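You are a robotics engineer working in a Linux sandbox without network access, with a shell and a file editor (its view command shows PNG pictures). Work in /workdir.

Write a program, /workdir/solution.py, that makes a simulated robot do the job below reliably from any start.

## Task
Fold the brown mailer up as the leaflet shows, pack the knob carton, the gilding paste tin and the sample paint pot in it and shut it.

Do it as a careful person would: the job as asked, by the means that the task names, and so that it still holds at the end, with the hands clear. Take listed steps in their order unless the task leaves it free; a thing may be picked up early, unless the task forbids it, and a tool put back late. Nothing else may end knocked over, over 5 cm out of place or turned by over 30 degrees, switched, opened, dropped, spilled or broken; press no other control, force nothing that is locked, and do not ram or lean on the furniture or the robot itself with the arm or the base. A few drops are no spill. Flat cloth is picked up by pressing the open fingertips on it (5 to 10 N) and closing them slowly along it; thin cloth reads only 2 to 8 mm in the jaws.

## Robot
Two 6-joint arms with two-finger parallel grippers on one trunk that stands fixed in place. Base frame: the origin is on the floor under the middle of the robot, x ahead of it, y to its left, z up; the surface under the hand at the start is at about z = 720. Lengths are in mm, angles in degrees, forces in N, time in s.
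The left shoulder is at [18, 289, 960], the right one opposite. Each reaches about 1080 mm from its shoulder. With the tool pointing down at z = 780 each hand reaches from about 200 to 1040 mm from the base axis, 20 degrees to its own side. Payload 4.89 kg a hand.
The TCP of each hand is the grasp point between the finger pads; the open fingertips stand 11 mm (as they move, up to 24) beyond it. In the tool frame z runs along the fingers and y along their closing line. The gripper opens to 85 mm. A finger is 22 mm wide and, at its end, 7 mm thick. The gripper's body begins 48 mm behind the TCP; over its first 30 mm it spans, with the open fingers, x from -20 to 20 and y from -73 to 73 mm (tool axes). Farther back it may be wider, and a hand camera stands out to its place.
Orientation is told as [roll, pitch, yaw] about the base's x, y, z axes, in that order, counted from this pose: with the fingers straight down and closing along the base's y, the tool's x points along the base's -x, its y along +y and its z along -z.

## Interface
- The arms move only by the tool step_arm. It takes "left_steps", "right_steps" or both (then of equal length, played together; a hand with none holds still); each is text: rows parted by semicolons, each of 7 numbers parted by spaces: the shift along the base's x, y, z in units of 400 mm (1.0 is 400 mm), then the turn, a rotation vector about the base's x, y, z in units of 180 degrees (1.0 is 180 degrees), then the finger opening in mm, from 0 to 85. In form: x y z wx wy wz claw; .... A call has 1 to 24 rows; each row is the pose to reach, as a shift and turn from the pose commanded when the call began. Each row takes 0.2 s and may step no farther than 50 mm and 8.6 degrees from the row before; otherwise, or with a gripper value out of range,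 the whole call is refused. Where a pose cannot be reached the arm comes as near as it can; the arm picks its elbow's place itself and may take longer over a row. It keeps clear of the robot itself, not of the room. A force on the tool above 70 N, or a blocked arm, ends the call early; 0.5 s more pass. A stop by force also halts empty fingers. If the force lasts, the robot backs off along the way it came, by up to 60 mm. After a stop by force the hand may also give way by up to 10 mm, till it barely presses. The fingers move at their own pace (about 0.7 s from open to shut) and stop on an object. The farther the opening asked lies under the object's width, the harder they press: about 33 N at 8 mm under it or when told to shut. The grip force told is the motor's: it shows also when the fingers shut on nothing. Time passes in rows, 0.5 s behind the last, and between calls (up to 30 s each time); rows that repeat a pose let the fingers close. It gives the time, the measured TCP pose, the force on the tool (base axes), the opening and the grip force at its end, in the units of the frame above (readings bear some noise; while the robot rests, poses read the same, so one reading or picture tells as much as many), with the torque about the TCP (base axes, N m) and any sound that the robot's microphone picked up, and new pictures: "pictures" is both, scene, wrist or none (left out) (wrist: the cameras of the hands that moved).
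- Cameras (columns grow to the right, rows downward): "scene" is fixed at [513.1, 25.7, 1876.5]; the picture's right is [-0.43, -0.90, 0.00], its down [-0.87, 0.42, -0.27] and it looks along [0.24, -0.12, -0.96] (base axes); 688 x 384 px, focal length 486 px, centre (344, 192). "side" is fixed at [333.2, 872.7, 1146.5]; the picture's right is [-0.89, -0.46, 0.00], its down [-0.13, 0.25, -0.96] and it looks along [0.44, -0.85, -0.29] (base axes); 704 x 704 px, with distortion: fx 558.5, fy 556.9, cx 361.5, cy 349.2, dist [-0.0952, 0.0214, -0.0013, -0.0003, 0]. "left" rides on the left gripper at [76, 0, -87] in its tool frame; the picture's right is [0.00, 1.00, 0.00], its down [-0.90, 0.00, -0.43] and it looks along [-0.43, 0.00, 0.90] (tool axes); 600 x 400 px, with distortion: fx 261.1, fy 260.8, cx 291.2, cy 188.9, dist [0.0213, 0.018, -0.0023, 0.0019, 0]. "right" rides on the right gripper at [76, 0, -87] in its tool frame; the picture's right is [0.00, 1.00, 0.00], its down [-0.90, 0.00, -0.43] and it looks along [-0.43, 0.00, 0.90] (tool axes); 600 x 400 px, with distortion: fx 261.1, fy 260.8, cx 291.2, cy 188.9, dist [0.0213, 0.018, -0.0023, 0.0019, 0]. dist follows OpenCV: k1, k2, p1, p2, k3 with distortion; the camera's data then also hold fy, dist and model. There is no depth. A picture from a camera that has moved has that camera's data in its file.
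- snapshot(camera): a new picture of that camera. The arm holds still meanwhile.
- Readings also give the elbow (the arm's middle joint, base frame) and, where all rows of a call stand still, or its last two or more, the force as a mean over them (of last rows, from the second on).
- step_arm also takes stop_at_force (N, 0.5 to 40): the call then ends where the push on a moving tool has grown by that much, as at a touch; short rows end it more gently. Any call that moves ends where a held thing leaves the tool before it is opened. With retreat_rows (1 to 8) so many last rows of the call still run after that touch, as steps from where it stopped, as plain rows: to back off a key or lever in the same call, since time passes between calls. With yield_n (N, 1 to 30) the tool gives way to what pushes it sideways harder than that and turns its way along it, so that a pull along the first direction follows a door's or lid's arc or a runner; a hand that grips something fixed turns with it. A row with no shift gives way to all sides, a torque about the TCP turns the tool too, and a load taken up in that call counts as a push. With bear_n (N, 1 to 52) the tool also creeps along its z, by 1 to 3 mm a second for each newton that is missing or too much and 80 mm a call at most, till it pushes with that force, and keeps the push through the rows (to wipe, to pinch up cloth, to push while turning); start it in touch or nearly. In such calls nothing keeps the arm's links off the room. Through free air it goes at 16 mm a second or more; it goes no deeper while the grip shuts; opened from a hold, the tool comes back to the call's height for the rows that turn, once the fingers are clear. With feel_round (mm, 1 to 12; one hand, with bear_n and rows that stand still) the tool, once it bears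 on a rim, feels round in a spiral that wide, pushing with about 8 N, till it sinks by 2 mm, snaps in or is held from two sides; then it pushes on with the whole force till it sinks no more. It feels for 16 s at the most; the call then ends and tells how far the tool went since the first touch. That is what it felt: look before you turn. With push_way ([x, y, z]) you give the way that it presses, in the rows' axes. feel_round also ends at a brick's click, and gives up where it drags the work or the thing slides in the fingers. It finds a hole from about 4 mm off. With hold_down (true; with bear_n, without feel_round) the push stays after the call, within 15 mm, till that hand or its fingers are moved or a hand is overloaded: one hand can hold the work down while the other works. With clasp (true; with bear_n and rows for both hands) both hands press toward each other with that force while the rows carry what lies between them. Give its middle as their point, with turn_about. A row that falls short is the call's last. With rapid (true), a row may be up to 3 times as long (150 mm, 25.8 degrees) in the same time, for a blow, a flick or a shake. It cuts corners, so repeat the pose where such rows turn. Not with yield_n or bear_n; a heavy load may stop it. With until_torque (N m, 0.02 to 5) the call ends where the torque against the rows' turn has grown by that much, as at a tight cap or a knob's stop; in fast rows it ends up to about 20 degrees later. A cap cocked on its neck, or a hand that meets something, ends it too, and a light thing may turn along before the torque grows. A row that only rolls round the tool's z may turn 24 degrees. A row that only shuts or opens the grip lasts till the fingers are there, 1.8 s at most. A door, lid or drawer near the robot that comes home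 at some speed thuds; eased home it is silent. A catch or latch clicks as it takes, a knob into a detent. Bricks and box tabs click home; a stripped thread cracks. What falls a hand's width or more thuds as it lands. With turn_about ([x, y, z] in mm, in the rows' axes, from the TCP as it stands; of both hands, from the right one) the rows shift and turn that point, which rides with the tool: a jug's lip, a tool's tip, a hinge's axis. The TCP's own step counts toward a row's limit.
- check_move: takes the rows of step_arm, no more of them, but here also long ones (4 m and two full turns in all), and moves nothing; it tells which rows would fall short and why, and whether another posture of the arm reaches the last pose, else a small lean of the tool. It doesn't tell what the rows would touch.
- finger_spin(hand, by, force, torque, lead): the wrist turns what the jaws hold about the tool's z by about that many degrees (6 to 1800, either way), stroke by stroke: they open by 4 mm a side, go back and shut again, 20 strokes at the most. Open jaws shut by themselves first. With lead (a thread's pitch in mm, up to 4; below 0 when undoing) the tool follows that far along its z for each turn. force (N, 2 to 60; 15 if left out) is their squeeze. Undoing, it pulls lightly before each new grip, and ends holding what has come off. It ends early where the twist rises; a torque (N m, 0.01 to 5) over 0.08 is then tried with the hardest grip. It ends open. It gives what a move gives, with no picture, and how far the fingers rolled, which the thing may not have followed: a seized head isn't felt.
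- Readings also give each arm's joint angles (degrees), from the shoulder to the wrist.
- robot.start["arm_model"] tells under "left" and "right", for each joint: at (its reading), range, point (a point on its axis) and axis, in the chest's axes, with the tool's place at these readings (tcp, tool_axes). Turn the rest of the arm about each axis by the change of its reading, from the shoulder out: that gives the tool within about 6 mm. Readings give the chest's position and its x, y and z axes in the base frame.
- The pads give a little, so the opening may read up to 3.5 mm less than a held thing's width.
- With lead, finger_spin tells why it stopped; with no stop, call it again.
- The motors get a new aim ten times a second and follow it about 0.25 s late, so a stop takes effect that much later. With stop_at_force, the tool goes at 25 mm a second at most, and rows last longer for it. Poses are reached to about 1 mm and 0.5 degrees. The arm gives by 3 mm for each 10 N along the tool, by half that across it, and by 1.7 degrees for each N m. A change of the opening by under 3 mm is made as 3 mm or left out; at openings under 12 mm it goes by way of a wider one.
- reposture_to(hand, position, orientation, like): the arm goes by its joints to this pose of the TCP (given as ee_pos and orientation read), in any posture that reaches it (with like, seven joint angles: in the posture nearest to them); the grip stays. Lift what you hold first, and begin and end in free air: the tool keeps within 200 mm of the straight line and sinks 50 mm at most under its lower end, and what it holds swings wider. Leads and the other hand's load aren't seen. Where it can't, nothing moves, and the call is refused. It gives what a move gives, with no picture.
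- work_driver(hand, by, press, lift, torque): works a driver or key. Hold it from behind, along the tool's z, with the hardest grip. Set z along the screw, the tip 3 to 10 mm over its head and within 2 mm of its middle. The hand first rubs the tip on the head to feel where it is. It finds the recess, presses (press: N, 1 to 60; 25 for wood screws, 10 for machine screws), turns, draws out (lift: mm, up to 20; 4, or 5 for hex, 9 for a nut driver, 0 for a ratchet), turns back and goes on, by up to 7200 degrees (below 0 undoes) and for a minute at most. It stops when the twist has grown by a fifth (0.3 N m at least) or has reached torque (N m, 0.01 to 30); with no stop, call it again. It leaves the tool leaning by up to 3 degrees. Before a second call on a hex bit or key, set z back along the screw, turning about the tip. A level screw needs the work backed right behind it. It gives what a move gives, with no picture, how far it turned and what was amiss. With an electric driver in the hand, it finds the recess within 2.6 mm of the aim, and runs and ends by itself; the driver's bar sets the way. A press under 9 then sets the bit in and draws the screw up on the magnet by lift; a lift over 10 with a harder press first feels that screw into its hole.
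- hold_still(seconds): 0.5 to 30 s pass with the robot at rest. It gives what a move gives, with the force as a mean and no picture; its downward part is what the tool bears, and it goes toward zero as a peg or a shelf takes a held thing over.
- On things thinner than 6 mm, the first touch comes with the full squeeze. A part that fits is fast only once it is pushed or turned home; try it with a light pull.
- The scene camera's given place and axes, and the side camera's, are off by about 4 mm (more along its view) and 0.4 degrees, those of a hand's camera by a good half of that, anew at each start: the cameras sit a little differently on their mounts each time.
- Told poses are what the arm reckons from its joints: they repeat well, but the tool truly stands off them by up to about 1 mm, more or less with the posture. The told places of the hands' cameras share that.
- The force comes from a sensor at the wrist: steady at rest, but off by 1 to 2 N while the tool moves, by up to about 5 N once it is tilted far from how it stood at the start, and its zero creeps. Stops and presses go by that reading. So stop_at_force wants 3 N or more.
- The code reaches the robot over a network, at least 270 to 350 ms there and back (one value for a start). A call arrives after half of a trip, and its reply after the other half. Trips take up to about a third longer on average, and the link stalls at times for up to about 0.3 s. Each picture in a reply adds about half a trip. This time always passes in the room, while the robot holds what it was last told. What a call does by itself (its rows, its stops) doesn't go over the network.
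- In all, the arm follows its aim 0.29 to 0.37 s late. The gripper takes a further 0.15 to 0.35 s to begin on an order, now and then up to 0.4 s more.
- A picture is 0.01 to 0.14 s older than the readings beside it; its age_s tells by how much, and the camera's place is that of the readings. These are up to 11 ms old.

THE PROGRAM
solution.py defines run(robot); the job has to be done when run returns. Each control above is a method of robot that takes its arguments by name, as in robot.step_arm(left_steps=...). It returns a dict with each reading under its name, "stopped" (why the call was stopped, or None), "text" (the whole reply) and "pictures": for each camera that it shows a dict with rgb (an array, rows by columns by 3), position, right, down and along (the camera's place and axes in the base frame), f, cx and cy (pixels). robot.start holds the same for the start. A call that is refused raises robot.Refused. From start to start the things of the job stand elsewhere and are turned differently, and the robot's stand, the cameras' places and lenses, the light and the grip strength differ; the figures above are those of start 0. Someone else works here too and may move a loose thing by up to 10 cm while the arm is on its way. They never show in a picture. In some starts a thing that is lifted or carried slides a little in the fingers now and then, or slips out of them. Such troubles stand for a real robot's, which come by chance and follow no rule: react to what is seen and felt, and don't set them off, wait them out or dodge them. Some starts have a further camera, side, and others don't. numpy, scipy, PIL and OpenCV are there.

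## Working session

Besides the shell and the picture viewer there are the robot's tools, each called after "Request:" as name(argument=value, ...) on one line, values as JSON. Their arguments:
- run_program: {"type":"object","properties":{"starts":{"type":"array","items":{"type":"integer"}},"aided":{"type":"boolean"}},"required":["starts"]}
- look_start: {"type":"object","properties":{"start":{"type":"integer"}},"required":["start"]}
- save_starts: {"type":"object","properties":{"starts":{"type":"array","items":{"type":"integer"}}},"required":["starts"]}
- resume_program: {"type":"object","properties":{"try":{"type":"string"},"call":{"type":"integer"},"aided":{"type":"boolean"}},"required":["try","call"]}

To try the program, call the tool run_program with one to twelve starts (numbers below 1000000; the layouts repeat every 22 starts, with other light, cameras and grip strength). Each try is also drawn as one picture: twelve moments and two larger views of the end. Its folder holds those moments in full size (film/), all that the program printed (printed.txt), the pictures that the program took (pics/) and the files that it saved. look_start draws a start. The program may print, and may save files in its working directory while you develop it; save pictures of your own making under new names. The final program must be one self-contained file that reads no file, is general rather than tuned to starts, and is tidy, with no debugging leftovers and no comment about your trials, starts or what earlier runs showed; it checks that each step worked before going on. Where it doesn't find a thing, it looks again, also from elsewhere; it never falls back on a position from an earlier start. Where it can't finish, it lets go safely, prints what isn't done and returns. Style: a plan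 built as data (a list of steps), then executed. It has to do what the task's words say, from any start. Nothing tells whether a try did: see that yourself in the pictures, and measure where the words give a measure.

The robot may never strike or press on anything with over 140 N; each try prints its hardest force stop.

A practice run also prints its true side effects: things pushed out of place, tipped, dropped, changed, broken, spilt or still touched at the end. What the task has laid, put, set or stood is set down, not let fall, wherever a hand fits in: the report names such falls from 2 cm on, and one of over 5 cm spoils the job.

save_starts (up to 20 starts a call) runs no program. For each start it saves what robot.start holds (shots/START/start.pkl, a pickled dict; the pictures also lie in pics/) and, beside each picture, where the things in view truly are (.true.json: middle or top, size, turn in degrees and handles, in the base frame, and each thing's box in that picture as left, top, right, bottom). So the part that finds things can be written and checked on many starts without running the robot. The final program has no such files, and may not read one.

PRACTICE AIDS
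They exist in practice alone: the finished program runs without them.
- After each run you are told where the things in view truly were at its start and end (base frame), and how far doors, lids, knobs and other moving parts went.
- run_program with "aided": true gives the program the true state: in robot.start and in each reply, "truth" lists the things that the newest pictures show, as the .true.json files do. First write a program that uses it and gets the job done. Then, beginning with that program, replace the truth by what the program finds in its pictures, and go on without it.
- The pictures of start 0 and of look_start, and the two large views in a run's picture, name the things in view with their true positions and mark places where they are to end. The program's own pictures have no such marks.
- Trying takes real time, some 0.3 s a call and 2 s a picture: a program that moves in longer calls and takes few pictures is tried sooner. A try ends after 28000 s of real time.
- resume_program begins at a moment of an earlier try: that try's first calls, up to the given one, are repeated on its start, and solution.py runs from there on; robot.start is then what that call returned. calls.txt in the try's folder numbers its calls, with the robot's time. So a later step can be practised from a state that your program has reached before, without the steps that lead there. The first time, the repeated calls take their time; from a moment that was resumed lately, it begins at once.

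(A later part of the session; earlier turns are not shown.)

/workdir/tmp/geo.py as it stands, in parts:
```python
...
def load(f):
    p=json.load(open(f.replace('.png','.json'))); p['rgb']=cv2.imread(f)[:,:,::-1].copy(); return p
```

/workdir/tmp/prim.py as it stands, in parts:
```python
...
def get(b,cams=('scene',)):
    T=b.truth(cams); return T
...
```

```bash
cd /workdir && for f in p5 p6 p7 p8 p9; do echo "#### $f"; cat tmp/$f.py; done; echo; cat tmp/kin.py tmp/dry.py tmp/c1.py tmp/v1.py
```

```text
#### p5
def run(robot):
    b=Bot(robot)
    B=Frame((539.1,0.4),-90.35)
    hold(b,B,'left',0,30,tilted(160,30,-90),n=45,bias=(0,-0.2))
    pry(b,B,'right',(25,-56.5),-90,57.5,-90,range(5,46,5),P=18)
    b.go(right=[edge_pose(B,(25,-56.5),-90,57.5,0,0,-90,12,4)]+swing(B,(25,-56.5),-90,57.5,-90,[15,25,40,55,70,85,100,115,133,133]),v=12); angs_(b)
    b.go(right=swing(B,(25,-56.5),-90,57.5,-90,[110,90,70,60])+[at(B,(40,-110,110),tilted(0,0,-90))],v=25,free=True)
    let_go(b,'left',None,50)
    hold(b,B,'left',-55,90,tilted(140,30,180),n=25,other=[tilt_pose(B,0,60,85)])
    b.go(right=[tilt_pose(B,0,0,85)],free=True)
    b.go(right=[tilt_pose(B,0,0,0)])
    b.go(right=[tilt_pose(B,a) for a in (10,20,30,40,50,60,70,70,55,40)],v=15); angs_(b)
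    let_go(b,'left',None,150)
    b.go(right=[tilt_pose(B,a) for a in (30,20,10,0)],left=[at(B,(-220,0,150),tilted(180,40,-90))],v=15); angs_(b)
    hold(b,B,'left',-130,0,tilted(180,40,-90),n=25)
    b.go(right=[(None,None,60)]); b.go(right=[(b.cmd['right'][0]+[0,0,70],)],free=True); angs_(b)
    R=tilted(0,45,-90)
    b.go(right=[at(B,(200,130,130),R,g=0),at(B,(155,180,14),R)]+back_path(B,1,[15,25,35,45,60,75,90,105,120,130,139,139]),v=25); print(b.F('right'),end=''); angs_(b)
    b.go(right=back_path(B,1,[120,100,80,60])+[at(B,(200,130,110),R)],v=30,free=True); angs_(b)
    sweep_ears(b,B,1)
    hold(b,B,'right',135,0,tilted(0,35,-90),n=25,high=110)
    let_go(b,'left',None,100)
    sweep_ears(b,B,-1)
    b.go(left=[at(B,(-222,0,120),tilted(0,0,180))])
    let_go(b,'right',None,100)
    B=frame_of(b.truth(show=False)); angs_(b)
    hold(b,B,'right',20,0,tilted(0,5,-90),n=38,bias=(-0.15,0),high=100)
    raise_flap(b,B,-1)
    let_go(b,'right',None,100)
    b.snap('scene'); angs_(b)
#### p6
def run(robot):
    b=Bot(robot)
    B=Frame((539.1,0.4),-90.35)
    hold(b,B,'left',-30,30,tilted(160,25,-90),n=45,bias=(0,-0.2))
    pry(b,B,'right',(25,-56.5),-90,57.5,-90,[[5,10,15,20,25,30,35,40,45]],P=18)
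    b.go(right=[edge_pose(B,(25,-56.5),-90,57.5,0,0,-90,12,4)]+swing(B,(25,-56.5),-90,57.5,-90,[15,25,40,55,70,85,100,115,133,133]),v=12); angs_(b)
    b.go(right=swing(B,(25,-56.5),-90,57.5,-90,[110,90,70,60])+[at(B,(40,-110,110),tilted(0,0,-90))],v=25,free=True)
    let_go(b,'left',None,50)
    hold(b,B,'left',-55,90,tilted(140,30,180),n=25,other=[tilt_pose(B,0,60,85)])
    b.go(right=[tilt_pose(B,0,0,85)],free=True)
    b.go(right=[tilt_pose(B,0,0,0)])
    b.go(right=[tilt_pose(B,a) for a in (10,20,30,40,50,60,70,70,55,40)],v=15); angs_(b)
    let_go(b,'left',None,150)
    b.go(right=[tilt_pose(B,a) for a in (30,20,10,0)],left=[at(B,(-220,0,150),tilted(180,40,-90))],v=15); angs_(b)
    hold(b,B,'left',-130,0,tilted(180,40,-90),n=25)
    b.go(right=[(None,None,60)]); b.go(right=[(b.cmd['right'][0]+[0,0,70],)],free=True); angs_(b)
    R=tilted(0,45,-90)
    b.go(right=[at(B,(200,130,130),R,g=0),at(B,(155,180,14),R)]+back_path(B,1,[15,25,35,45,60,75,90,105,120,130,139,139]),v=25); print(b.F('right'),end=''); angs_(b)
    b.go(right=back_path(B,1,[120,100,80,60])+[at(B,(200,130,110),R)],v=30,free=True); angs_(b)
    sweep_ears(b,B,1)
    hold(b,B,'right',135,0,tilted(0,35,-90),n=25,high=110)
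    let_go(b,'left',None,100)
    sweep_ears(b,B,-1)
    b.go(left=[at(B,(-222,0,120),tilted(0,0,180))])
    let_go(b,'right',None,100)
    B=frame_of(b.truth(show=False)); angs_(b)
    hold(b,B,'right',20,0,tilted(0,5,-90),n=38,bias=(-0.15,0),high=100)
    raise_flap(b,B,-1)
    let_go(b,'right',None,100)
    b.snap('scene'); angs_(b)
#### p7
def run(robot):
    b=Bot(robot); b.grip={'left':0,'right':0}
    T=b.truth(); B=Frame((541,3),-90.2)
    for n in GOODS: pack(b,B,n,T[n]['centre'],T[n]['yaw'] if 'carton' in n else None)
    b.go(right=[tipp(B,0,0,160,0,0,40)],free=True); b.truth(('right',))
    b.go(right=[tipp(B,200,0,200,0,0)],free=True); T=b.truth()
#### p8
def show(b,B,h,F0,tag):
    m=tf(b).get('brown mailer',{})
    print(tag,np.round((b.F(h)-F0)@B.R),b.last[h+'_gripper_width'],*[now(b,n) for n in('left lid wing','right lid wing','lid','tuck flap')],m.get('centre',[0,0])[:2],m.get('yaw'),b.last.get('heard') or '')
def run(robot):
    b=Bot(robot); b.grip={'left':50,'right':0}
    B=Frame((543,2.5),-90.2)
    b.go(left=[wing_pose(B,-1,*w) for w in WING[5:]]+[wing_pose(B,-1,-33,4.5,6,ask=0)]*4,v=12)
    b.go(right=[(None,None,45)]); b.go(right=[top_pose(B,1,75,45),wing_pose(B,1,60,-30,45,r=170),wing_pose(B,1,*WING[0])],free=True)
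    F0=b.F('right')
    for W in (WING[1:3],WING[3:6],WING[6:]):
        b.go(right=[wing_pose(B,1,*w) for w in W]+[(None,)],v=10); show(b,B,'right',F0,W[-1])
    b.go(right=[wing_pose(B,1,-20,28,50),wing_pose(B,1,40,28,50)],v=15); show(b,B,'right',F0,'off')
    b.go(right=[wing_pose(B,1,60,-10,40,r=190),corner(B,0,75,-28,40,u=20),corner(B,0,*TUCK[0])],free=True); F0=b.F('right')
    for W in (TUCK[1:3],TUCK[3:5],TUCK[5:]):
        b.go(right=[corner(B,0,*w) for w in W]+[(None,)],v=10); show(b,B,'right',F0,W[-1])
    b.go(right=[corner(B,0,-11,28,31)]*3); show(b,B,'right',F0,'grip')
    b.go(left=[wing_pose(B,-1,-33,15,30)]*4); b.go(left=[wing_pose(B,-1,-20,28,50),wing_pose(B,-1,40,28,50)],v=15); show(b,B,'right',F0,'left off')
    b.snap('scene')
    hold(b,B,'left',-99.5,0,tilted(180,30,180),n=28,z=58,high=60); show(b,B,'right',F0,'held'); print(b.F('left'),b.last['left_ee_pos'])
    C=lambda phi:corner(B,phi,-11,28,29.5/cosd(phi/2)+1,phi/2)
    for P in ((10,20,30),(40,50,58),(62,65),(67,69)):
        b.go(right=[C(p) for p in P]+[(None,)],v=10); show(b,B,'right',F0,P[-1])
    for w in ((72,82,44,20),(80,85,44,0),(86,85,44,-8),(89,92,20,-8),(90,100,0,0)):
        b.go(right=[on_lid(B,*w),(None,)],v=10); show(b,B,'right',F0,w)
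    b.go(right=[(b.cmd['right'][0]-[0,0,12],)],v=3,stop_at_force=20); show(b,B,'right',F0,'press'); print(B.inv(b.meas('right')[0]))
    b.go(right=[(b.cmd['right'][0]+[0,0,25],),(b.cmd['right'][0]+[0,-60,120],)],v=15); show(b,B,'right',F0,'up')
    let_go(b,'left',None,80); b.hold(5); b.snap('right','scene'); show(b,B,'right',F0,'end')
#### p9
def show(b,B,h,F0,tag):
    m=tf(b).get('brown mailer',{})
    print(tag,np.round((b.F(h)-F0)@B.R),b.last[h+'_gripper_width'],*[now(b,n) for n in('left lid wing','right lid wing','lid','tuck flap')],m.get('centre',[0,0])[:2],m.get('yaw'),b.last.get('heard') or '')
def run(robot):
    b=Bot(robot); b.grip={'left':0,'right':40}
    B=Frame((546,1),-89); F0=b.F('right')
    b.go(right=[(None,None,0)])
    b.go(right=[tuck_tip(B,*w) for w in((36,-20),(36,-5),(31,10),(21,22),(10,29),(0,33),(-9,35),(-9,35))],v=10); show(b,B,'right',F0,'tuck')
    b.go(right=[tuck_tip(B,15,35),tuck_tip(B,50,25)],left=[wing_pose(B,-1,-33,15,30)]*4,v=15)
    b.go(left=[wing_pose(B,-1,-20,28,50),wing_pose(B,-1,40,28,50)],right=[(None,None,45)],v=15); show(b,B,'right',F0,'left off')
    b.go(left=[wing_pose(B,-1,60,-60,0),backstop(B,40,60),backstop(B,8)],free=True)
    B=frame_of(b.truth(('scene','right'),show=False))
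    b.go(left=[backstop(B,0.5)],right=[corner(B,0,30,30,45),corner(B,0,10,30,42),corner(B,0,-3,30,36),(None,)],v=10); show(b,B,'right',F0,'on')
    C=lambda phi,a=-11,d=28:corner(B,phi,a,d,(d+1.5)/cosd(phi/2)+1,phi/2)
    for P in (((10,-4,29),(20,-5,29),(30,-6,29)),((40,-8),(50,-10),(58,)),((62,),(65,)),((67,),(69,))):
        b.go(right=[C(*p) for p in P]+[(None,)],v=10); show(b,B,'right',F0,P[-1])
    b.snap('right')
    for w in ((72,82,44,20),(80,85,44,0),(86,85,44,-8),(89,92,20,-8),(90,100,0,0)):
        b.go(right=[on_lid(B,*w),(None,)],v=10); show(b,B,'right',F0,w)
    b.go(right=[(b.cmd['right'][0]-[0,0,12],)],v=3,stop_at_force=20); show(b,B,'right',F0,'press'); print(B.inv(b.meas('right')[0]))
    b.go(right=[(b.cmd['right'][0]+[0,0,25],),(b.cmd['right'][0]+[0,-60,120],)],v=15); show(b,B,'right',F0,'up')
    b.go(left=[backstop(B,40,80)]); b.hold(5); b.snap('right','scene'); show(b,B,'right',F0,'end')

import numpy as np, pickle
from scipy.spatial.transform import Rotation as Rot
R0=np.diag([-1.,1,-1])
def rv2m(v):
    t=np.linalg.norm(v)
    if t<1e-12: return np.eye(3)
    k=v/t; K=np.array([[0,-k[2],k[1]],[k[2],0,-k[0]],[-k[1],k[0],0]])
    return np.eye(3)+np.sin(t)*K+(1-np.cos(t))*K@K
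J=[0,1,3,4,5,6]
class Kin:
    def __init__(s,m,chest=(0,0,960)):
        s.at=np.array(m['at'])[J]; s.rng=np.array(m['range'])[J]; s.pt=np.array(m['point'])[J]+chest
        s.ax=np.array(m['axis'])[J]; s.ax/=np.linalg.norm(s.ax,axis=1)[:,None]
        s.tcp=np.array(m['tcp'])+chest; s.Rt=Rot.from_matrix(np.array(m['tool_axes']).T).as_matrix(); s.q=s.at.copy()
    def fk(s,q):
        R=np.eye(3); t=np.zeros(3); P=[]; A=[]
        for i in range(6):
            p=R@s.pt[i]+t; a=R@s.ax[i]; P.append(p); A.append(a)
            Q=rv2m(a*np.radians(q[i]-s.at[i])); R=Q@R; t=Q@(t-p)+p
        return R@s.tcp+t,R@s.Rt,np.array(P),np.array(A)
    def ik(s,p,R,q=None):
        q=(s.q if q is None else q).copy()
        for it in range(40):
            p0,Q,P,A=s.fk(q)
            e=np.r_[p-p0,200*Rot.from_matrix(R@Q.T).as_rotvec()]
            if np.linalg.norm(e)<0.05: break
            Jm=np.vstack([np.cross(A,p0-P).T,200*A.T])
            d=np.degrees(np.linalg.solve(Jm.T@Jm+25*np.eye(6),Jm.T@e))
            d*=min(1,15/np.abs(d).max())
            q=np.clip(q+d,s.rng[:,0]+3,s.rng[:,1]-3)
        return q,np.linalg.norm(e)
def hand_pts(g):
    """sample spheres (x,y,z,r) of the gripper in the tool frame"""
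    h=g/2; ly=h-5.5; lz=np.sqrt(57.5**2-ly**2); zj=60.9+lz-138.4; tip=zj+45
    S=[]
    for sg in(-1,1):
        for z in np.linspace(tip-3.5,tip-34,7):
            for x in(-7.5,0,7.5): S.append((x,sg*(h+3.5),z,3.5))
        for z in np.linspace(tip-11,tip-34,5):
            for x in(-5,5): S.append((x,sg*(h+8.5),z,4.5))
        a=np.array([h+7.6,zj]); b=np.array([h+25.6,zj-6.5]); c=np.array([55.5+(62-55.5)*min(1,g/45),-64-24*g/85]); d=np.array([13.2,-77.5])
        for t in np.linspace(0,1,4):
            for x in(-8,8): S.append((x,sg*(a+(b-a)*t)[0],(a+(b-a)*t)[1],6.5))
        for t in np.linspace(0,1,7):
            for x in(-8,8): S.append((x,sg*(b+(c-b)*t)[0],(b+(c-b)*t)[1],7))
            for x in(-13,13): S.append((x,sg*(a+(d-a)*t)[0],(a+(d-a)*t)[1],6.5))
        for z in(-78,-95,-112):
            for x in(-18,18): S.append((x,sg*24,z,18))
    S+=[(0,0,-135,40),(0,0,-160,40),(0,0,-190,40),(84,0,-104,22),(55,0,-120,12),(-55,0,-110,20)]
    return np.array(S)
def body(k,q,g):
    p,R,P,A=k.fk(q); H=hand_pts(g)
    S=[np.c_[p+H[:,:3]@R.T,H[:,3]]]
    z=R[:,2]; w3=P[5]-z*100; w2=P[4]; w1=P[3]
    n2=(w3-w2)/np.linalg.norm(w3-w2); n1=(w2-w1)/np.linalg.norm(w2-w1)
    for a,b,r in((w3+z*50,w3-z*25,42),(w3,w2-n2*25,42),(w2,w1-n1*25,42),(w1,P[2],42),(P[2],P[1],58)):
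        n=int(np.linalg.norm(b-a)/25)+2
        S.append(np.c_[a+(b-a)*np.linspace(0,1,n)[:,None],np.full(n,r)])
    return np.vstack(S)
class Mock:
    class Refused(Exception): pass
    def __init__(s,start=0,truth=None):
        s.start=pickle.load(open(f'/workdir/shots/{start}/start.pkl','rb'))
        s.k={h:Kin(s.start['arm_model'][h]) for h in('left','right')}
        s.cmd={h:s.k[h].fk(s.k[h].q)[:2] for h in s.k}; s.g={h:85. for h in s.k}; s.t=0; s.n=0; s.truth=truth; s.log=[]
        s.start['truth']=truth
    def reply(s):
        r={'time':s.t,'stopped':None,'text':'','pictures':s.start['pictures'],'truth':s.truth}
        for h,k in s.k.items():
            p,R=k.fk(k.q)[:2]
            r[h+'_ee_pos']=[round(float(x),1) for x in p]; r[h+'_orientation']=[round(float(x),1) for x in Rot.from_matrix(R@R0).as_euler('xyz',degrees=True)]
            r[h+'_contact_force']=[0,0,0]; r[h+'_ft_torque']=[0,0,0]; r[h+'_gripper_width']=s.g[h]; r[h+'_grasp_force']=0
        return r
    def snapshot(s,camera): return s.reply()
    def hold_still(s,seconds): s.t+=seconds+.4; s.n+=1; return s.reply()
    def step_arm(s,left_steps=None,right_steps=None,**kw):
        rows={h:np.array([r.split() for r in t.split(';')],float) for h,t in(('left',left_steps),('right',right_steps)) if t}
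        n=len(next(iter(rows.values()))); s.n+=1; base=dict(s.cmd); w={}
        for i in range(n):
            for h,r in rows.items():
                p=base[h][0]+400*r[i,:3]; R=rv2m(r[i,3:6]*np.pi)@base[h][1]
                assert np.linalg.norm(p-s.cmd[h][0])<=50 and np.degrees(Rot.from_matrix(R@s.cmd[h][1].T).magnitude())<=8.6,'step'
                q,e=s.k[h].ik(p,R); s.k[h].q=q; s.cmd[h]=(p,R); s.g[h]=r[i,6]
                if e>1: w[h+' short']=(round(e),q.round())
                if abs(q[4]-90)>72: w[h+' near singular']=q.round()
            S={h:body(s.k[h],s.k[h].q,s.g[h]) for h in s.k}
            a,b=S['left'],S['right']
            d=(np.linalg.norm(a[:,None,:3]-b[None,:,:3],axis=2)-a[:,None,3]-b[None,:,3]).min()
            if d<20: w['gap']=min(w.get('gap',99),round(d))
            for h in rows:
                z=(S[h][:,2]-S[h][:,3]).min()
                if z<719: w[h+' low']=min(w.get(h+' low',999),round(z))
            s.log.append((s.n,{h:(s.cmd[h],s.g[h],s.k[h].q.copy()) for h in s.k}))
        if w: print('!!! call',s.n,w)
        s.t+=n*.2+.9
        return s.reply()
import sys; sys.path.insert(0,'tmp')
from kin import *
import importlib.util
sp=importlib.util.spec_from_file_location('sol','solution.py'); sol=importlib.util.module_from_spec(sp); sp.loader.exec_module(sol)
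c=[float(x) for x in sys.argv[1:4]]
F=sol.Frame(c[:2],c[2])
T=[{'name':'brown mailer '+n if n!='brown mailer' else n,'centre':list(F.p(*p,1)),'yaw':c[2],'tilt':0} for n,p in dict(sol.PIV,**sol.FLAT).items()]
m=Mock(0,T); sol.run(m); print(m.t,m.n)
import sys; sys.path.insert(0,'tmp')
from geo import *
def truth(i):
    T={}
    for f in glob.glob(f'shots/{i}/pics/*.true.json'):
        d=json.load(open(f)); d=d if isinstance(d,list) else d.get('things',d)
        for t in d: T[t['name']]=t
    return T
def samp(p,P):
    uv=proj(p,P); H,W=p['rgb'].shape[:2]; ok=(uv[:,0]>2)&(uv[:,0]<W-3)&(uv[:,1]>2)&(uv[:,1]<(215 if W==600 else H-3))
    return p['rgb'][uv[ok,1].round().astype(int),uv[ok,0].round().astype(int)].astype(float)
def ch(c): l=np.log(c+4); return np.stack([l[...,0]-l[...,2],l[...,1]-(l[...,0]+l[...,2])/2,l.mean(-1)],-1)
if __name__=='__main__':
  rng=np.random.default_rng(0)
  for i in range(22):
    s=pickle.load(open(f'shots/{i}/start.pkl','rb')); T=truth(i); m=T['brown mailer']; a=np.radians(m['yaw'])
    R=np.array([[np.cos(a),-np.sin(a)],[np.sin(a),np.cos(a)]])
    Pc=np.c_[rng.uniform([-80,-100],[80,200],(500,2))@R.T+m['centre'][:2],np.full(500,723)]
    Pt=np.c_[rng.uniform([400,-650],[850,450],(4000,2)),np.full(4000,720)]
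    o=[]
    for k in('scene','left','right'):
        p=s['pictures'][k]; t=ch(samp(p,Pt)); c=ch(samp(p,Pc)); tm=np.median(t,0)
        q=np.percentile(t[:,0],[10,35,60])
        o.append('%s t %.2f %.2f %3.0f sd %.2f card %s'%(k[0],q[1],tm[1],np.exp(tm[2]),q[2]-q[0],np.round(np.median(c,0)-[q[1],tm[1],tm[2]],2) if len(c)>30 else '-'))
    print(i,' | '.join(o))
import sys,pickle,time; sys.path.insert(0,'tmp')
from c1 import truth
exec(open('src/a_model.py').read()+open('src/b_vision.py').read())
for i in range(22):
    s=pickle.load(open(f'shots/{i}/start.pkl','rb')); m=truth(i)['brown mailer']; t=time.time()
    V={k:View(s['pictures'][k],k!='scene') for k in('scene','left','right')}
    M=search_blank(list(V.values())); t1=time.time()-t
    e=lambda M:'%5.1f %5.1f %5.1f'%(*(M.origin[:2]-m['centre'][:2]),wrap(M.yaw-m['yaw']))
    o=[e(M)]
    for k in V:
        N,_,q=fit_mailer([V[k]],M); o.append(k[0]+' '+e(N)+' q%.2f'%q)
    print(i,' | '.join(o),'%.1f %.1f'%(t1,time.time()-t-t1))
```

View /workdir/start0/pics/000_scene.png

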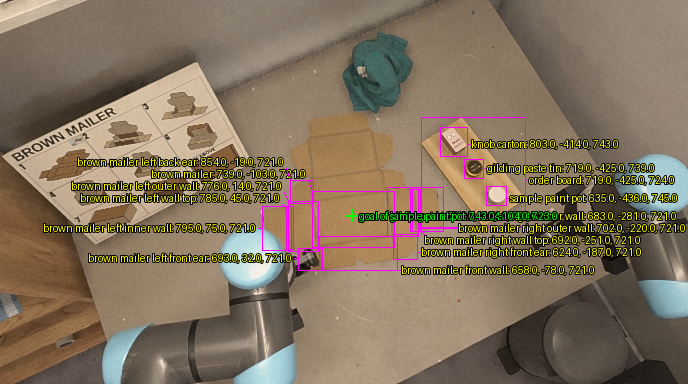

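```bash
cd /workdir && ls runs | tail -12; ls runs/049_start0 runs/049_start0/pics | head -60; cat tmp/geo.py tmp/mont.py tmp/panel.py; python3 - <<'E'
import json,glob
d=json.load(open(sorted(glob.glob('shots/0/pics/*scene*.true.json'))[0]))
d=d if isinstance(d,list) else d.get('things',d)
for t in d: print({k:v for k,v in t.items() if k!='box'})
E
```

```text
038_start0
039_start0
040_start0
041_start0
042_start0
043_start0
044_start0
045_start0
046_start0
047_start0
048_start0
049_start0
runs/049_start0:
calls.txt
film
film.png
log.txt
pics
printed.txt
solution.py

runs/049_start0/pics:
288_scene.json
288_scene.png
289_right.json
289_right.png
295_right.json
295_right.png
306_right.json
306_right.png
307_scene.json
307_scene.png
import pickle, json, numpy as np, cv2, glob
def ray(p,uv):
    K=np.array([[p['f'],0,p['cx']],[0,p.get('fy',p['f']),p['cy']],[0,0,1]])
    n=cv2.undistortPoints(np.array(uv,float).reshape(-1,1,2),K,np.array(p.get('dist',np.zeros(5)),float)).reshape(-1,2)
    return n[:,:1]*np.array(p['right'])+n[:,1:]*np.array(p['down'])+np.array(p['along'])
def onz(p,uv,z=720):
    d=ray(p,uv); o=np.array(p['position'])
    return o+d*((z-o[2])/d[:,2:])
def proj(p,P):
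    P=np.array(P,float); sh=P.shape[:-1]
    d=P.reshape(-1,3)-np.array(p['position'])
    z=d@np.array(p['along']); x=d@np.array(p['right'])/z; y=d@np.array(p['down'])/z
    k=p.get('dist',np.zeros(5)); r2=x*x+y*y
    g=1+k[0]*r2+k[1]*r2*r2+k[4]*r2**3
    xd=x*g+2*k[2]*x*y+k[3]*(r2+2*x*x); yd=y*g+k[2]*(r2+2*y*y)+2*k[3]*x*y
    uv=np.stack([xd*p['f']+p['cx'],yd*p.get('fy',p['f'])+p['cy']],-1)
    uv[z<=1]=-1e4
    return uv.reshape(sh+(2,))
def ortho(p,x0,x1,y0,y1,z=720,s=1.0):
    xs=np.arange(x1,x0,-s); ys=np.arange(y1,y0,-s)
    X,Y=np.meshgrid(xs,ys,indexing='ij')
    uv=proj(p,np.stack([X,Y,X*0+z],-1)).astype(np.float32)
    return cv2.remap(p['rgb'],uv[...,0],uv[...,1],cv2.INTER_CUBIC)
def load(f):
    p=json.load(open(f.replace('.png','.json'))); p['rgb']=cv2.imread(f)[:,:,::-1].copy(); return p
import sys,cv2,numpy as np
out=sys.argv[1]; cols=int(sys.argv[2]); sc=float(sys.argv[3]); flip=int(sys.argv[4]); fs=sys.argv[5:]
ims=[]
for f in fs:
    im=cv2.imread(f)
    if flip: im=im[::-1,::-1].copy()
    im=cv2.resize(im,None,fx=sc,fy=sc,interpolation=cv2.INTER_CUBIC if sc>1 else cv2.INTER_AREA)
    cv2.putText(im,f.split('/')[-1][:-4],(5,16),0,0.55,(0,255,255),1); ims.append(im)
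H=max(i.shape[0] for i in ims); W=max(i.shape[1] for i in ims)
ims=[np.pad(i,((0,H-i.shape[0]),(0,W-i.shape[1]),(0,0))) for i in ims]
while len(ims)%cols: ims.append(ims[0]*0)
cv2.imwrite(out,np.vstack([np.hstack(ims[j:j+cols]) for j in range(0,len(ims),cols)]))
import numpy as np, cv2
from kin import hand_pts, rv2m
def mir(P): return [(-u,v) for u,v in P]
def sym(P): return P+mir(P)[::-1]
EAR=[(55.5,0),(54,27),(41,51),(5,51),(3,49),(3,0)]
PAN={'base':(None,None,None,sym([(93.3,-56.5),(93.3,56.5)])),
 'fw':('base',(0,-56.5),(0,-1),sym([(90,-56.5),(90,-114),(10,-114),(7,-107),(1,-104)])),
 'bw':('base',(0,56.5),(0,1),sym([(90,56.5),(90,114.7)])),
 'l':('bw',(0,114.7),(0,1),sym([(81.7,114.7),(81.7,224.4)])),
 'tf':('l',(0,224.4),(0,1),sym([(76.5,224.4),(76.5,260),(72,270.6),(61.5,275)]))}
for s,k in((1,'r'),(-1,'l')):
    m=(lambda P:P) if s>0 else mir
    PAN[k+'fe']=('fw',(90*s,0),(s,0),m([(90+e,-56.5-h) for h,e in EAR]))
    PAN[k+'be']=('bw',(90*s,0),(s,0),m([(90+e,56.5+h) for h,e in EAR]))
    PAN[k+'ow']=('base',(93.3*s,0),(s,0),m([(93.3,-58),(151.3,-58),(151.3,58),(93.3,58)]))
    PAN[k+'wt']=(k+'ow',(151.3*s,0),(s,0),m([(151.3,-54),(158,-54),(158,54),(151.3,54)]))
    PAN[k+'iw']=(k+'wt',(158*s,0),(s,0),m([(158,-54),(213.5,-51),(213.5,51),(158,54)]))
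    PAN[k+'lw']=('l',(81.7*s,0),(s,0),m([(81.7,116),(100,123),(115,138),(127,158),(130,170),(130,199),(88,214),(81.7,220)]))
def poses(A):
    T={}
    for n,(par,p,e,poly) in PAN.items():
        if par is None: T[n]=(np.eye(3),np.zeros(3)); continue
        R,t=T[par]; Q=rv2m(np.cross([*e,0],[0,0,1.])*np.radians(A.get(n,0))); p=np.array([*p,1.5])
        T[n]=(R@Q,R@(p-Q@p)+t)
    return T
def polys(A):
    return {n:np.c_[np.array(PAN[n][3]),np.full(len(PAN[n][3]),1.5)]@R.T+t for n,(R,t) in poses(A).items()}
def dist(S,A):
    out={}
    for n,(R,t) in poses(A).items():
        L=(S[:,:3]-t)@R; P=np.array(PAN[n][3],np.float32)
        d=pdist(L[:,:2],P)
        D=np.hypot(d,np.maximum(np.abs(L[:,2]-1.5)-1.5,0))-S[:,3]; i=D.argmin(); out[n]=(D[i],i)
    return out
def spheres(B,p,R,g):
    H=hand_pts(g); return np.c_[B.inv(p+H[:,:3]@R.T),H[:,3]],H
def report(B,p,R,g,A,lim=8):
    S,H=spheres(B,p,R,g); r={n:(round(d,1),tuple(int(x) for x in H[i,:3])) for n,(d,i) in dist(S,A).items() if d<lim}
    i=(S[:,2]-S[:,3]).argmin()
    if S[i,2]-S[i,3]<lim: r['table']=(round(S[i,2]-S[i,3],1),tuple(int(x) for x in H[i,:3]))
    return ' '.join('%s %.1f %s'%(n,*x) for n,x in r.items())
def draw(B,hands,A,view,sc=1.4,W=520,Hh=440):
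    az,el=np.radians(view); f=np.array([np.cos(el)*np.sin(az),np.cos(el)*np.cos(az),-np.sin(el)]); r=np.array([np.cos(az),-np.sin(az),0]); d=np.cross(f,r)
    im=np.full((Hh,W,3),235,np.uint8); it=[]
    pr=lambda P:np.stack([(P-[0,20,70])@r*sc+W/2,(P-[0,20,70])@d*sc+Hh/2],-1)
    for n,P in polys(A).items(): it.append((P.mean(0)@f+(1000 if P[:,2].max()<3 else 0),'p',pr(P)))
    for k,(p,R,g) in enumerate(hands):
        for s in spheres(B,p,R,g)[0]: it.append((s[:3]@f,k,(pr(s[:3]),s[3]*sc)))
    for _,k,x in sorted(it,key=lambda a:-a[0]):
        if k=='p':
            o=im.copy(); cv2.fillPoly(o,[x.astype(np.int32)],(110,160,200)); im=cv2.addWeighted(o,.7,im,.3,0); cv2.polylines(im,[x.astype(np.int32)],True,(20,50,90),1,cv2.LINE_AA)
        else: cv2.circle(im,tuple(int(a) for a in x[0]),int(x[1]),[(160,60,60),(60,130,60)][k],1,cv2.LINE_AA)
    return im

def pdist(X,P):
    a=P[None]; e=np.roll(P,-1,0)[None]-a; w=X[:,None]-a
    t=np.clip((w*e).sum(-1)/np.maximum((e*e).sum(-1),1e-9),0,1); d=np.linalg.norm(w-t[...,None]*e,axis=-1).min(1)
    y0=a[...,1]; y1=y0+e[...,1]; Y=X[:,1:2]
    c=((y0>Y)!=(y1>Y))&(X[:,:1]<a[...,0]+(Y-y0)/np.where(e[...,1]==0,1e-9,e[...,1])*e[...,0])
    return np.where(c.sum(1)%2==1,0,d)
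def gap(S1,S2): return (np.linalg.norm(S1[:,None,:3]-S2[None,:,:3],axis=2)-S1[:,None,3]-S2[None,:,3]).min()
def arm(B,p,R,g):
    H=np.vstack([hand_pts(g),[(0,0,-215,42),(0,0,-242,45),(0,0,-270,42)]]); return np.c_[B.inv(p+H[:,:3]@R.T),H[:,3]]
{'name': 'brown mailer', 'centre': [739.0, -103.0, 721.0], 'size': [186.0, 113.0, 3.0], 'yaw': -107.0, 'tilt': 0, 'foot_top_z': [720.0, 723.0]}
{'name': 'knob carton', 'centre': [803.0, -414.0, 743.0], 'size': [34.0, 60.0, 28.0], 'yaw': 97.0, 'tilt': 0, 'foot_top_z': [729.0, 757.0]}
{'name': 'brown mailer inside', 'top': [743.0, -104.0, 723.0], 'size': [142.0, 86.0], 'yaw': -107.0}
{'name': 'gilding paste tin', 'centre': [719.0, -425.0, 739.0], 'size': [43.0, 43.0, 21.0], 'yaw': 97.0, 'tilt': 0, 'foot_top_z': [729.0, 750.0]}
{'name': 'sample paint pot', 'centre': [635.0, -436.0, 745.0], 'size': [40.0, 40.0, 33.0], 'yaw': 97.0, 'tilt': 0, 'foot_top_z': [729.0, 762.0]}
{'name': 'brown mailer left front ear', 'centre': [693.0, 32.0, 721.0], 'handles': [[703.0, 49.0, 721.0]], 'moves': 'turns', 'axis': [0.95, -0.3, 0.0], 'pivot': [683.0, 9.0, 721.0], 'now': -0.0, 'shut_open': [90.0, 0.0]}
{'name': 'brown mailer left wall top', 'centre': [785.0, 45.0, 721.0], 'moves': 'turns', 'axis': [0.95, -0.3, 0.0], 'pivot': [784.0, 41.0, 721.0], 'now': 0.0, 'shut_open': [90.0, 0.0]}
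{'name': 'brown mailer left inner wall', 'centre': [795.0, 75.0, 721.0], 'handles': [[801.0, 95.0, 721.0]], 'moves': 'turns', 'axis': [0.95, -0.3, 0.0], 'pivot': [786.0, 48.0, 721.0], 'now': 0.0, 'shut_open': [90.0, 0.0]}
{'name': 'brown mailer left outer wall', 'centre': [776.0, 14.0, 721.0], 'moves': 'turns', 'axis': [0.95, -0.3, 0.0], 'pivot': [767.0, -14.0, 721.0], 'now': -0.0, 'shut_open': [90.0, 0.0]}
{'name': 'brown mailer front wall', 'centre': [658.0, -78.0, 721.0], 'moves': 'turns', 'axis': [0.3, 0.95, 0.0], 'pivot': [685.0, -86.0, 721.0], 'now': 0.0, 'shut_open': [90.0, 0.0]}
{'name': 'brown mailer right inner wall', 'centre': [683.0, -281.0, 721.0], 'handles': [[677.0, -301.0, 721.0]], 'moves': 'turns', 'axis': [-0.95, 0.3, 0.0], 'pivot': [691.0, -254.0, 721.0], 'now': 0.0, 'shut_open': [90.0, 0.0]}
{'name': 'brown mailer left back ear', 'centre': [854.0, -19.0, 721.0], 'handles': [[856.0, 1.0, 721.0]], 'moves': 'turns', 'axis': [0.95, -0.3, 0.0], 'pivot': [848.0, -43.0, 721.0], 'now': 0.0, 'shut_open': [90.0, 0.0]}
{'name': 'order board', 'centre': [719.0, -425.0, 724.0], 'size': [130.0, 260.0, 9.0], 'yaw': 97.0, 'tilt': 0, 'foot_top_z': [720.0, 729.0]}
{'name': 'brown mailer right wall top', 'centre': [692.0, -251.0, 721.0], 'moves': 'turns', 'axis': [-0.95, 0.3, 0.0], 'pivot': [694.0, -247.0, 721.0], 'now': 0.0, 'shut_open': [90.0, 0.0]}
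{'name': 'brown mailer right front ear', 'centre': [624.0, -187.0, 721.0], 'handles': [[622.0, -207.0, 721.0]], 'moves': 'turns', 'axis': [-0.95, 0.3, 0.0], 'pivot': [630.0, -163.0, 721.0], 'now': -0.0, 'shut_open': [90.0, 0.0]}
{'name': 'brown mailer right outer wall', 'centre': [702.0, -220.0, 721.0], 'moves': 'turns', 'axis': [-0.95, 0.3, 0.0], 'pivot': [711.0, -192.0, 721.0], 'now': -0.0, 'shut_open': [90.0, 0.0]}
```

```bash
cd /workdir && cat runs/049_start0/printed.txt | tail -40; echo; cat runs/042_start0/solution.py | sed -n '/^def run/,$p'; echo ------; cat runs/041_start0/solution.py | sed -n '/^def run/,$p'; echo -----;  cat runs/047_start0/solution.py | sed -n '/^def run/,$p'; echo ----; cat runs/046_start0/solution.py | sed -n '/^def run/,$p'
```

```text
tuck [-0.  2.  6.] 0.0 172.0 87.2 1.6 101.8 [546.0, 1.0] -89.0 
left off [-0. -0. -0.] 44.4 103.6 87.1 -0.3 51.9 [556.0, -3.0] -92.0 
frame [555.4  -3. ] -92.12
on [ 0. -1.  5.] 36.7 103.5 87.1 3.7 90.6 [555.0, -3.0] -92.0 
(30, -6, 29) [-0. -1.  5.] 32.0 103.4 87.1 30.8 100.2 [556.0, -3.0] -92.0 
(58,) [ 2. -2.  3.] 35.5 103.3 88.0 56.8 105.6 [559.0, -3.0] -92.0 
(65,) [ 2. -3.  2.] 36.0 103.3 88.2 62.5 106.0 [559.0, -3.0] -92.0 
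(69,) [ 4. -3.  4.] 36.7 103.3 88.3 66.3 105.6 [560.0, -3.0] -92.0 
(72, 82, 44, 20) [1. 1. 0.] 44.4 103.3 88.4 69.3 102.9 [557.0, -3.0] -92.0 
(80, 85, 44, 0) [-0.  0.  1.] 44.4 103.3 88.6 77.6 99.5 [554.0, -3.0] -92.0 
(86, 85, 44, -8) [-0. -1.  2.] 44.4 103.3 88.7 84.0 95.1 [553.0, -3.0] -92.0 
(89, 92, 20, -8) [-1.  0.  3.] 20.4 103.2 88.8 87.3 92.2 [549.0, -3.0] -92.0 
(90, 100, 0, 0) [ 1. -1.  0.] 0.0 103.2 88.9 88.9 90.7 [549.0, -3.0] -92.0 
press [ 4. -5. 20.] 0.0 103.2 88.9 91.5 88.0 [549.0, -3.0] -92.0 
[ -4.52299788 -42.69663324  80.2       ]
up [-0. -1. -0.] 0.0 103.2 88.9 91.5 88.0 [549.0, -3.0] -92.0 
end [-1. -1. -0.] 0.0 103.2 88.9 91.5 None [549.0, -3.0] -92.0 

def run(robot):
    b=Bot(robot)
    B=Frame((541,4),-90.3); b.grip={'left':0,'right':0}
    pinch_hold(b,B,-1)
    s=1; h='right'
    pry(b,B,h,(s*154.6,0),0,58.9,0,range(5,56,5),P=14)
    swing_flap(b,B,1)
    b.go(right=straddle(B,1,[(200,130,0,25),(190,78,0,25)]),free=True); F0=b.F('right')
    trace(b,B,1,[(100,75,0,10),(86,68,0,0),(82,58,0,0)],F0) if 0 else None
    b.go(right=straddle(B,1,[(150,77,0,25),(120,76,0,20),(100,75,0,10),(89,73,0,3),(86,68,0,0),(83,62,0,0)]),v=8)
    trace(b,B,1,[(82,58,0,0),(78,62,0,0),(68,69,0,0),(58,70,50,0),(50,60,52,0),(50,50,52,0),(54,40,48,0),(62,30,38,0),(70,24,28,0),(78,22,20,0),(90,22,0,0)],F0)
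    for t in (4,8,12):
        p=shear(B,1,t); b.go(right=[p,p],v=8); print(t,np.round((b.F(h)-F0)@B.R),b.last['right_gripper_width'],b.last.get('heard'),end=''); angs_(b)
    b.go(right=[(None,None,40)]*3); angs_(b)
    b.go(right=[tipp(B,90,0,85,0,12,40),tipp(B,90,0,75,0,12),tipp(B,90,0,70,0,12)],free=True)
    b.go(right=[tipp(B,90,0,50,0,12)]*2,v=4); print(b.F(h),b.last.get('heard'),end=''); angs_(b)
    b.go(right=[tipp(B,90,0,100,0,12),tipp(B,200,0,200,0,0)],free=True)
    b.go(left=[(None,None,40)]*3); b.go(left=[tipp(B,-90,0,100,0,12,40),tipp(B,-200,0,200,0,0)],free=True); b.truth()
------
def run(robot):
    b=Bot(robot)
    B=Frame((542,4),-90.1)
    b.grip={'left':40,'right':24}
    def tipp(u,v,z,t,lv): return at(B,(u,v,z),rot((1,0,0),lv)@tilted(0,t,-90),g=0)
    b.go(left=[tipp(-90,0,90,0,12),tipp(-90,0,70,0,12)],free=True)
    for z in (62,58,54,50):
        b.go(left=[tipp(-90,0,z,0,12)]*2,v=4); print(b.F('left'),b.last.get('sound'),end=''); angs_(b)
    print(list(b.last)); print(b.last['text'][-600:])
    b.go(left=[tipp(-90,0,100,0,12)],free=True); angs_(b)
    p=b.meas('right')[0]; b.go(right=[(p+[0,0,15],None,35)],v=10,free=True); b.go(right=[(p+[-30,-100,120],None,0)],free=True)
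    b.go(left=[tipp(-120,0,160,0,0)],free=True); b.truth(('left','scene'))
-----
def run(robot):
    b=Bot(robot); b.grip={'left':50,'right':0}
    B=Frame((543,2.5),-90.2)
    b.go(left=[wing_pose(B,-1,*w) for w in WING[5:]]+[wing_pose(B,-1,-33,4.5,6,ask=0)]*4,v=12)
    b.go(right=[(None,None,45)]); b.go(right=[top_pose(B,1,75,45),wing_pose(B,1,60,-30,45,r=170),wing_pose(B,1,*WING[0])],free=True)
    F0=b.F('right')
    for W in (WING[1:3],WING[3:6],WING[6:]):
        b.go(right=[wing_pose(B,1,*w) for w in W]+[(None,)],v=10); show(b,B,'right',F0,W[-1])
    b.go(right=[wing_pose(B,1,-20,28,50),wing_pose(B,1,40,28,50)],v=15); show(b,B,'right',F0,'off')
    b.go(right=[wing_pose(B,1,60,-10,40,r=190),corner(B,0,75,-28,40,u=20),corner(B,0,*TUCK[0])],free=True); F0=b.F('right')
    for W in (TUCK[1:3],TUCK[3:5],TUCK[5:]):
        b.go(right=[corner(B,0,*w) for w in W]+[(None,)],v=10); show(b,B,'right',F0,W[-1])
    b.go(right=[corner(B,0,-11,28,31)]*3); show(b,B,'right',F0,'grip')
    b.go(left=[wing_pose(B,-1,-33,15,30)]*4); b.go(left=[wing_pose(B,-1,-20,28,50),wing_pose(B,-1,40,28,50)],v=15); show(b,B,'right',F0,'left off')
    b.snap('scene')
    hold(b,B,'left',-99.5,0,tilted(180,30,180),n=28,z=58,high=60); show(b,B,'right',F0,'held'); print(b.F('left'),b.last['left_ee_pos'])
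    C=lambda phi:corner(B,phi,-11,28,29.5/cosd(phi/2)+1,phi/2)
    for P in ((10,20,30),(40,50,58),(62,65),(67,69)):
        b.go(right=[C(p) for p in P]+[(None,)],v=10); show(b,B,'right',F0,P[-1])
    for w in ((72,82,44,20),(80,85,44,0),(86,85,44,-8),(89,92,20,-8),(90,100,0,0)):
        b.go(right=[on_lid(B,*w),(None,)],v=10); show(b,B,'right',F0,w)
    b.go(right=[(b.cmd['right'][0]-[0,0,12],)],v=3,stop_at_force=20); show(b,B,'right',F0,'press'); print(B.inv(b.meas('right')[0]))
    b.go(right=[(b.cmd['right'][0]+[0,0,25],),(b.cmd['right'][0]+[0,-60,120],)],v=15); show(b,B,'right',F0,'up')
    let_go(b,'left',None,80); b.hold(5); b.snap('right','scene'); show(b,B,'right',F0,'end')
----
def run(robot):
    b=Bot(robot); b.grip={'left':0,'right':0}
    B=Frame((541,3),-90.2)
    b.go(right=[(b.cmd['right'][0]+[0,0,50],),top_pose(B,1,75,45),top_pose(B,1,0,45)],left=[wing_pose(B,-1,90,-30,45,r=110),wing_pose(B,-1,*WING[0])],free=True)
    b.go(right=[(None,None,0)]); print(b.last['right_gripper_width'],b.F('right'),end=''); angs_(b)
    F0=b.F('left')
    for w in WING[1:]:
        p=wing_pose(B,-1,*w); b.go(left=[p,p],v=10); print(w,np.round((b.F('left')-F0)@B.R),b.last['left_gripper_width'],now(b,'left lid wing'),now(b,'lid'),tf(b).get('brown mailer',{}).get('yaw'))
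    p=wing_pose(B,-1,-33,4.5,6,ask=0); b.go(left=[p]*5); print(np.round((b.F('left')-F0)@B.R),b.last['left_gripper_width'],b.last['left_grasp_force'],now(b,'left lid wing'))
    b.snap('left','scene'); angs_(b)
    b.go(left=[wing_pose(B,-1,-33,15,30)]*4); angs_(b)
    b.go(left=[wing_pose(B,-1,-20,28,50),wing_pose(B,-1,40,28,50)],v=15); angs_(b)
    b.hold(5); b.snap('scene'); angs_(b)
```

```bash
cd /workdir && for r in 030 031 032 033 034 035 036 037 038 039 040; do echo "## $r"; sed -n '/^def run/,$p' runs/${r}_start0/solution.py | head -30 | cut -c1-220; done 2>/dev/null | tail -120; python3 tmp/mont.py tmp/m.png 3 0.8 0 runs/049_start0/pics/*.png runs/045_start0/pics/*.png
```

```text
    B=Frame((542,3.3),-89.4)
    hold(b,B,'right',20,0,tilted(0,5,-90),n=40,bias=(-0.15,0),high=100)
    s=-1; h='left'; az=180
    p0=(s*93.3,0); k=dict(lean=((0,50),(18,40)),d=20)
    b.go(**{h:[edge_pose(B,p0,az,120,0,18,az,12,60),edge_pose(B,p0,az,120,0,18,az,12,8)]},free=True)
    b.go(**{h:swing(B,p0,az,120,az,[3,12,18,25],**k)+swing(B,p0,az,112,az,[40,55,70,85,98,98],**k)},v=14); print(b.F(h),end=''); angs_(b)
    b.go(**{h:swing(B,p0,az,112,az,[80,65,50],**k)+[at(B,(s*230,0,130),tilted(az,20,az))]},v=25,free=True); angs_(b)
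    let_go(b,'right',None,100)
    B=frame_of(b.truth(show=False)); angs_(b)
    ear_hold(b,B,1,n=25)
    if b.F('right')[2]<10: return
    P=straddle(B,-1,[(200,130,0,30),(190,55,0,30),(150,55,0,30),(125,63,0,25),(106,70,0,15),(97,75,0,8),(89,73,0,3),(86,68,0,0),(83,62,0,0),(80,57,0,0),(77,53,0,0),(72,60,0,0),(60,62,0,0),(50,60,40,5),(48,52,50,5),(52,42
    b.go(left=P[:2],free=True); F0=b.F('left'); angs_(b)
    for p in P[2:]:
        b.go(left=[p,p],v=8); print(np.round(B.inv(b.meas('left')[0])),np.round((b.F('left')-F0)@B.R,1),b.last['left_gripper_width'],b.last.get('sound'),end=''); angs_(b)
        if b.last['stopped']: break
    b.snap('left')
    b.go(left=[(None,None,30)]*3); angs_(b)
    b.snap('left','scene')
## 035
def run(robot):
    b=Bot(robot)
    B=Frame((542,3.3),-89.4)
    hold(b,B,'right',20,0,tilted(0,5,-90),n=40,bias=(-0.15,0),high=100)
    s=-1; h='left'; az=180
    p0=(s*93.3,0); k=dict(lean=((0,50),(18,40)),d=20)
    b.go(**{h:[edge_pose(B,p0,az,120,0,18,az,12,60),edge_pose(B,p0,az,120,0,18,az,12,8)]},free=True)
    b.go(**{h:swing(B,p0,az,120,az,[3,12,18,25],**k)+swing(B,p0,az,112,az,[40,55,70,85,98,98],**k)},v=14)
    b.go(**{h:swing(B,p0,az,112,az,[80,65,50],**k)+[at(B,(s*230,0,130),tilted(az,20,az))]},v=25,free=True)
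    let_go(b,'right',None,100)
    B=frame_of(b.truth(show=False))
    ear_hold(b,B,1,n=20)
    if b.F('right')[2]<10: return
    def do(rows):
        for p in straddle(B,-1,rows):
            b.go(left=[p,p],v=8); print(np.round(B.inv(b.meas('left')[0])[::2]),np.round((b.F('left')-F0)@B.R),b.last['left_gripper_width'],b.last.get('sound') or '',*['%s=%.0f'%(n.split()[1][0],now(b,n) or 0) for n in('
    b.go(left=straddle(B,-1,[(200,130,0,25),(190,78,0,25)]),free=True); F0=b.F('left')
    do([(150,77,0,25),(120,76,0,20),(100,75,0,10),(89,73,0,3),(86,68,0,0),(83,62,0,0),(82,56,0,0)])
    b.go(right=[(b.meas('right')[0]+[0,0,3],)]*2,v=4); print(b.F('right'))
    do([(82,55,0,0),(82,50,0,0)]); b.snap('left')
    do([(78,62,0,0),(68,69,0,0),(58,70,50,0),(50,60,52,0),(50,50,52,0),(54,40,48,0),(62,30,38,0),(70,24,28,0),(78,22,20,0),(90,22,0,0),(90,22,0,0)])
    b.snap('left')
    b.go(left=[(None,None,30)]*3); angs_(b)
    b.snap('left','scene')
## 036
def run(robot):
    b=Bot(robot)
    B=Frame((542,3.3),-89.4)
    hold(b,B,'right',20,0,tilted(0,5,-90),n=40,bias=(-0.15,0),high=100)
    swing_flap(b,B,-1)
    let_go(b,'right',None,100)
    B=frame_of(b.truth(show=False))
    ear_hold(b,B,1,n=20)
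    if b.F('right')[2]<10: return
    b.go(left=straddle(B,-1,[(200,130,0,25),(190,78,0,25)]),free=True); F0=b.F('left')
    b.go(left=straddle(B,-1,[(150,77,0,25),(120,76,0,20),(100,75,0,10),(89,73,0,3),(86,68,0,0),(83,62,0,0),(82,58,0,0),(78,62,0,0),(68,69,0,0)]),v=8)
    trace(b,B,-1,[(58,70,50,0),(50,60,52,0),(50,54,52,0)],F0)
    p=b.meas('right')[0]; b.go(right=[(p+[0,0,15],),(p+[-30,-30,80],)],v=10,free=True); angs_(b)
    trace(b,B,-1,[(50,50,52,0),(54,40,48,0),(62,30,38,0),(70,24,28,0),(78,22,20,0),(90,22,0,0),(90,22,0,0)],F0)
    b.snap('left')
    b.go(left=[(None,None,30)]*3); angs_(b)
    b.snap('left','scene')
## 037
def run(robot):
    b=Bot(robot)
    B=Frame((541.3,2.1),-90.1)
    b.cmd['left']=straddle(B,-1,[(58,70,50,0)])[0][:2]; b.grip={'left':50,'right':17}; F0=np.array([-0.8,-0.3,0])
    trace(b,B,-1,[(62,60,46,0),(66,54,40,0)],F0)
    p=b.meas('right')[0]; b.go(right=[(p+[0,0,15],),(None,None,30),(p+[-30,-30,80],)],v=10,free=True); angs_(b)
    trace(b,B,-1,[(71,49,31,0),(75,45,24,0),(79,40,18,0),(82,35,15,0),(84,30,12,0),(85,26,9,0)],F0)
    b.snap('left')
    print('lean')
    for t in (4,8,12,16):
        R=rot((1,0,0),15)@tilted(0,t,-90); g=9+36*sind(t)
        p=at(B,(-95,0,60-t/5),R,(0,(-1 if R[0,1]>0 else 1)*g/2,23.5-36),0)
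        b.go(left=[p,p],v=8); print(t,np.round((b.F('left')-F0)@B.R),b.last['left_gripper_width'],b.last.get('sound'),end=''); angs_(b)
    b.snap('left')
    b.go(left=[(None,None,40)]*3); angs_(b)
## 038
def run(robot):
    b=Bot(robot)
    B=Frame((541.3,2.1),-90.1)
    def tipp(u,v,z,t,lv): return at(B,(u,v,z),rot((1,0,0),lv)@tilted(0,t,-90),g=0)
    def show(h): print(h[0],np.round(B.inv(b.meas(h)[0]+b.meas(h)[1]@[0,0,23.5])),np.round(b.F(h)@B.R),b.last.get('sound') or '',(b.last['stopped'] or '')[:30],*['%.0f'%(now(b,k) or 0) for k in('left outer wall','left wa
    b.cmd['left']=straddle(B,-1,[(58,70,50,0)])[0][:2]; b.grip={'left':50,'right':17}
    b.go(left=straddle(B,-1,[(58,72,50,0),(70,72,25,0),(83,71,0,0),(83,71,0,0)])+[tipp(-86,-20,70,-8,15),tipp(-84,-20,62,-8,15),tipp(-83,-20,58,-8,15)],v=6); show('left')
    p=b.meas('right')[0]; b.go(right=[(p+[0,0,15],),(None,None,30)],v=10,free=True); b.go(right=[(p+[-30,-30,60],None,0)],free=True); show('left')
    for z in (55,52):
        b.go(left=[tipp(-83,-20,z,-8,15)]*2); show('left')
    b.go(right=[tipp(10,10,100,52,12),tipp(-42,10,60,52,12)],free=True); show('right')
    for u,z in((-46,42),(-54,28),(-66,20),(-76,18),(-80,18),(-83,18),(-87,18)):
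        b.go(right=[tipp(u,10,z,52,12)]*2,v=8); show('right')
    b.snap('left','right')
    b.go(right=[tipp(-50,10,25,52,12),tipp(0,10,100,52,12)],v=20,free=True); show('right')
    b.go(left=[tipp(-83,-20,100,-8,15)],v=10); show('left'); angs_(b)
    b.snap('right','scene')
## 039
def run(robot):
    b=Bot(robot)
    B=Frame((541.3,2.1),-90.1)
    b.cmd['left']=straddle(B,-1,[(58,70,50,0)])[0][:2]; b.grip={'left':50,'right':17}; F0=np.array([-0.8,-0.3,0])
    b.go(right=[(None,None,24)]*3); print(b.F('right'),b.last['right_gripper_width']); b.truth()
    trace(b,B,-1,[(50,60,52,0),(50,50,52,0),(54,40,48,0),(62,30,38,0),(70,24,28,0),(76,22,22,0),(80,22,18,0),(83,22,14,0),(90,22,0,0),(90,22,0,0)],F0)
    b.truth(('left','scene'))
    b.go(left=[(None,None,40)]*3); angs_(b)
    b.go(left=straddle(B,-1,[(70,90,40,0)]),free=True); angs_(b)
    b.snap('left')
## 040
def run(robot):
    b=Bot(robot)
    B=Frame((541.3,2.1),-90.1)
    b.cmd['left']=straddle(B,-1,[(58,70,50,0)])[0][:2]; b.grip={'left':50,'right':17}; F0=np.array([-0.8,-0.3,0])
    p=b.meas('right')[0]
    for dz,g in((3,17),(6,21),(8,24)):
        b.go(right=[(p+[0,0,dz],None,g)]*2); print(b.F('right'),b.last['right_gripper_width'],b.last['right_ee_pos']); T=b.truth(('side','right'),False); print([(k,T[k]['now']) for k in('front wall','back wall','lid') if
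    trace(b,B,-1,[(50,60,52,0),(50,50,52,0),(54,40,48,0),(62,30,38,0),(70,24,28,0),(76,22,22,0),(80,22,18,0),(83,22,14,0),(90,22,0,0),(90,22,0,0)],F0)
    b.truth(('left','scene'))
    b.go(left=[(None,None,40)]*3); angs_(b)
    b.go(left=straddle(B,-1,[(70,90,40,0)]),free=True); angs_(b)
    b.snap('left')
```

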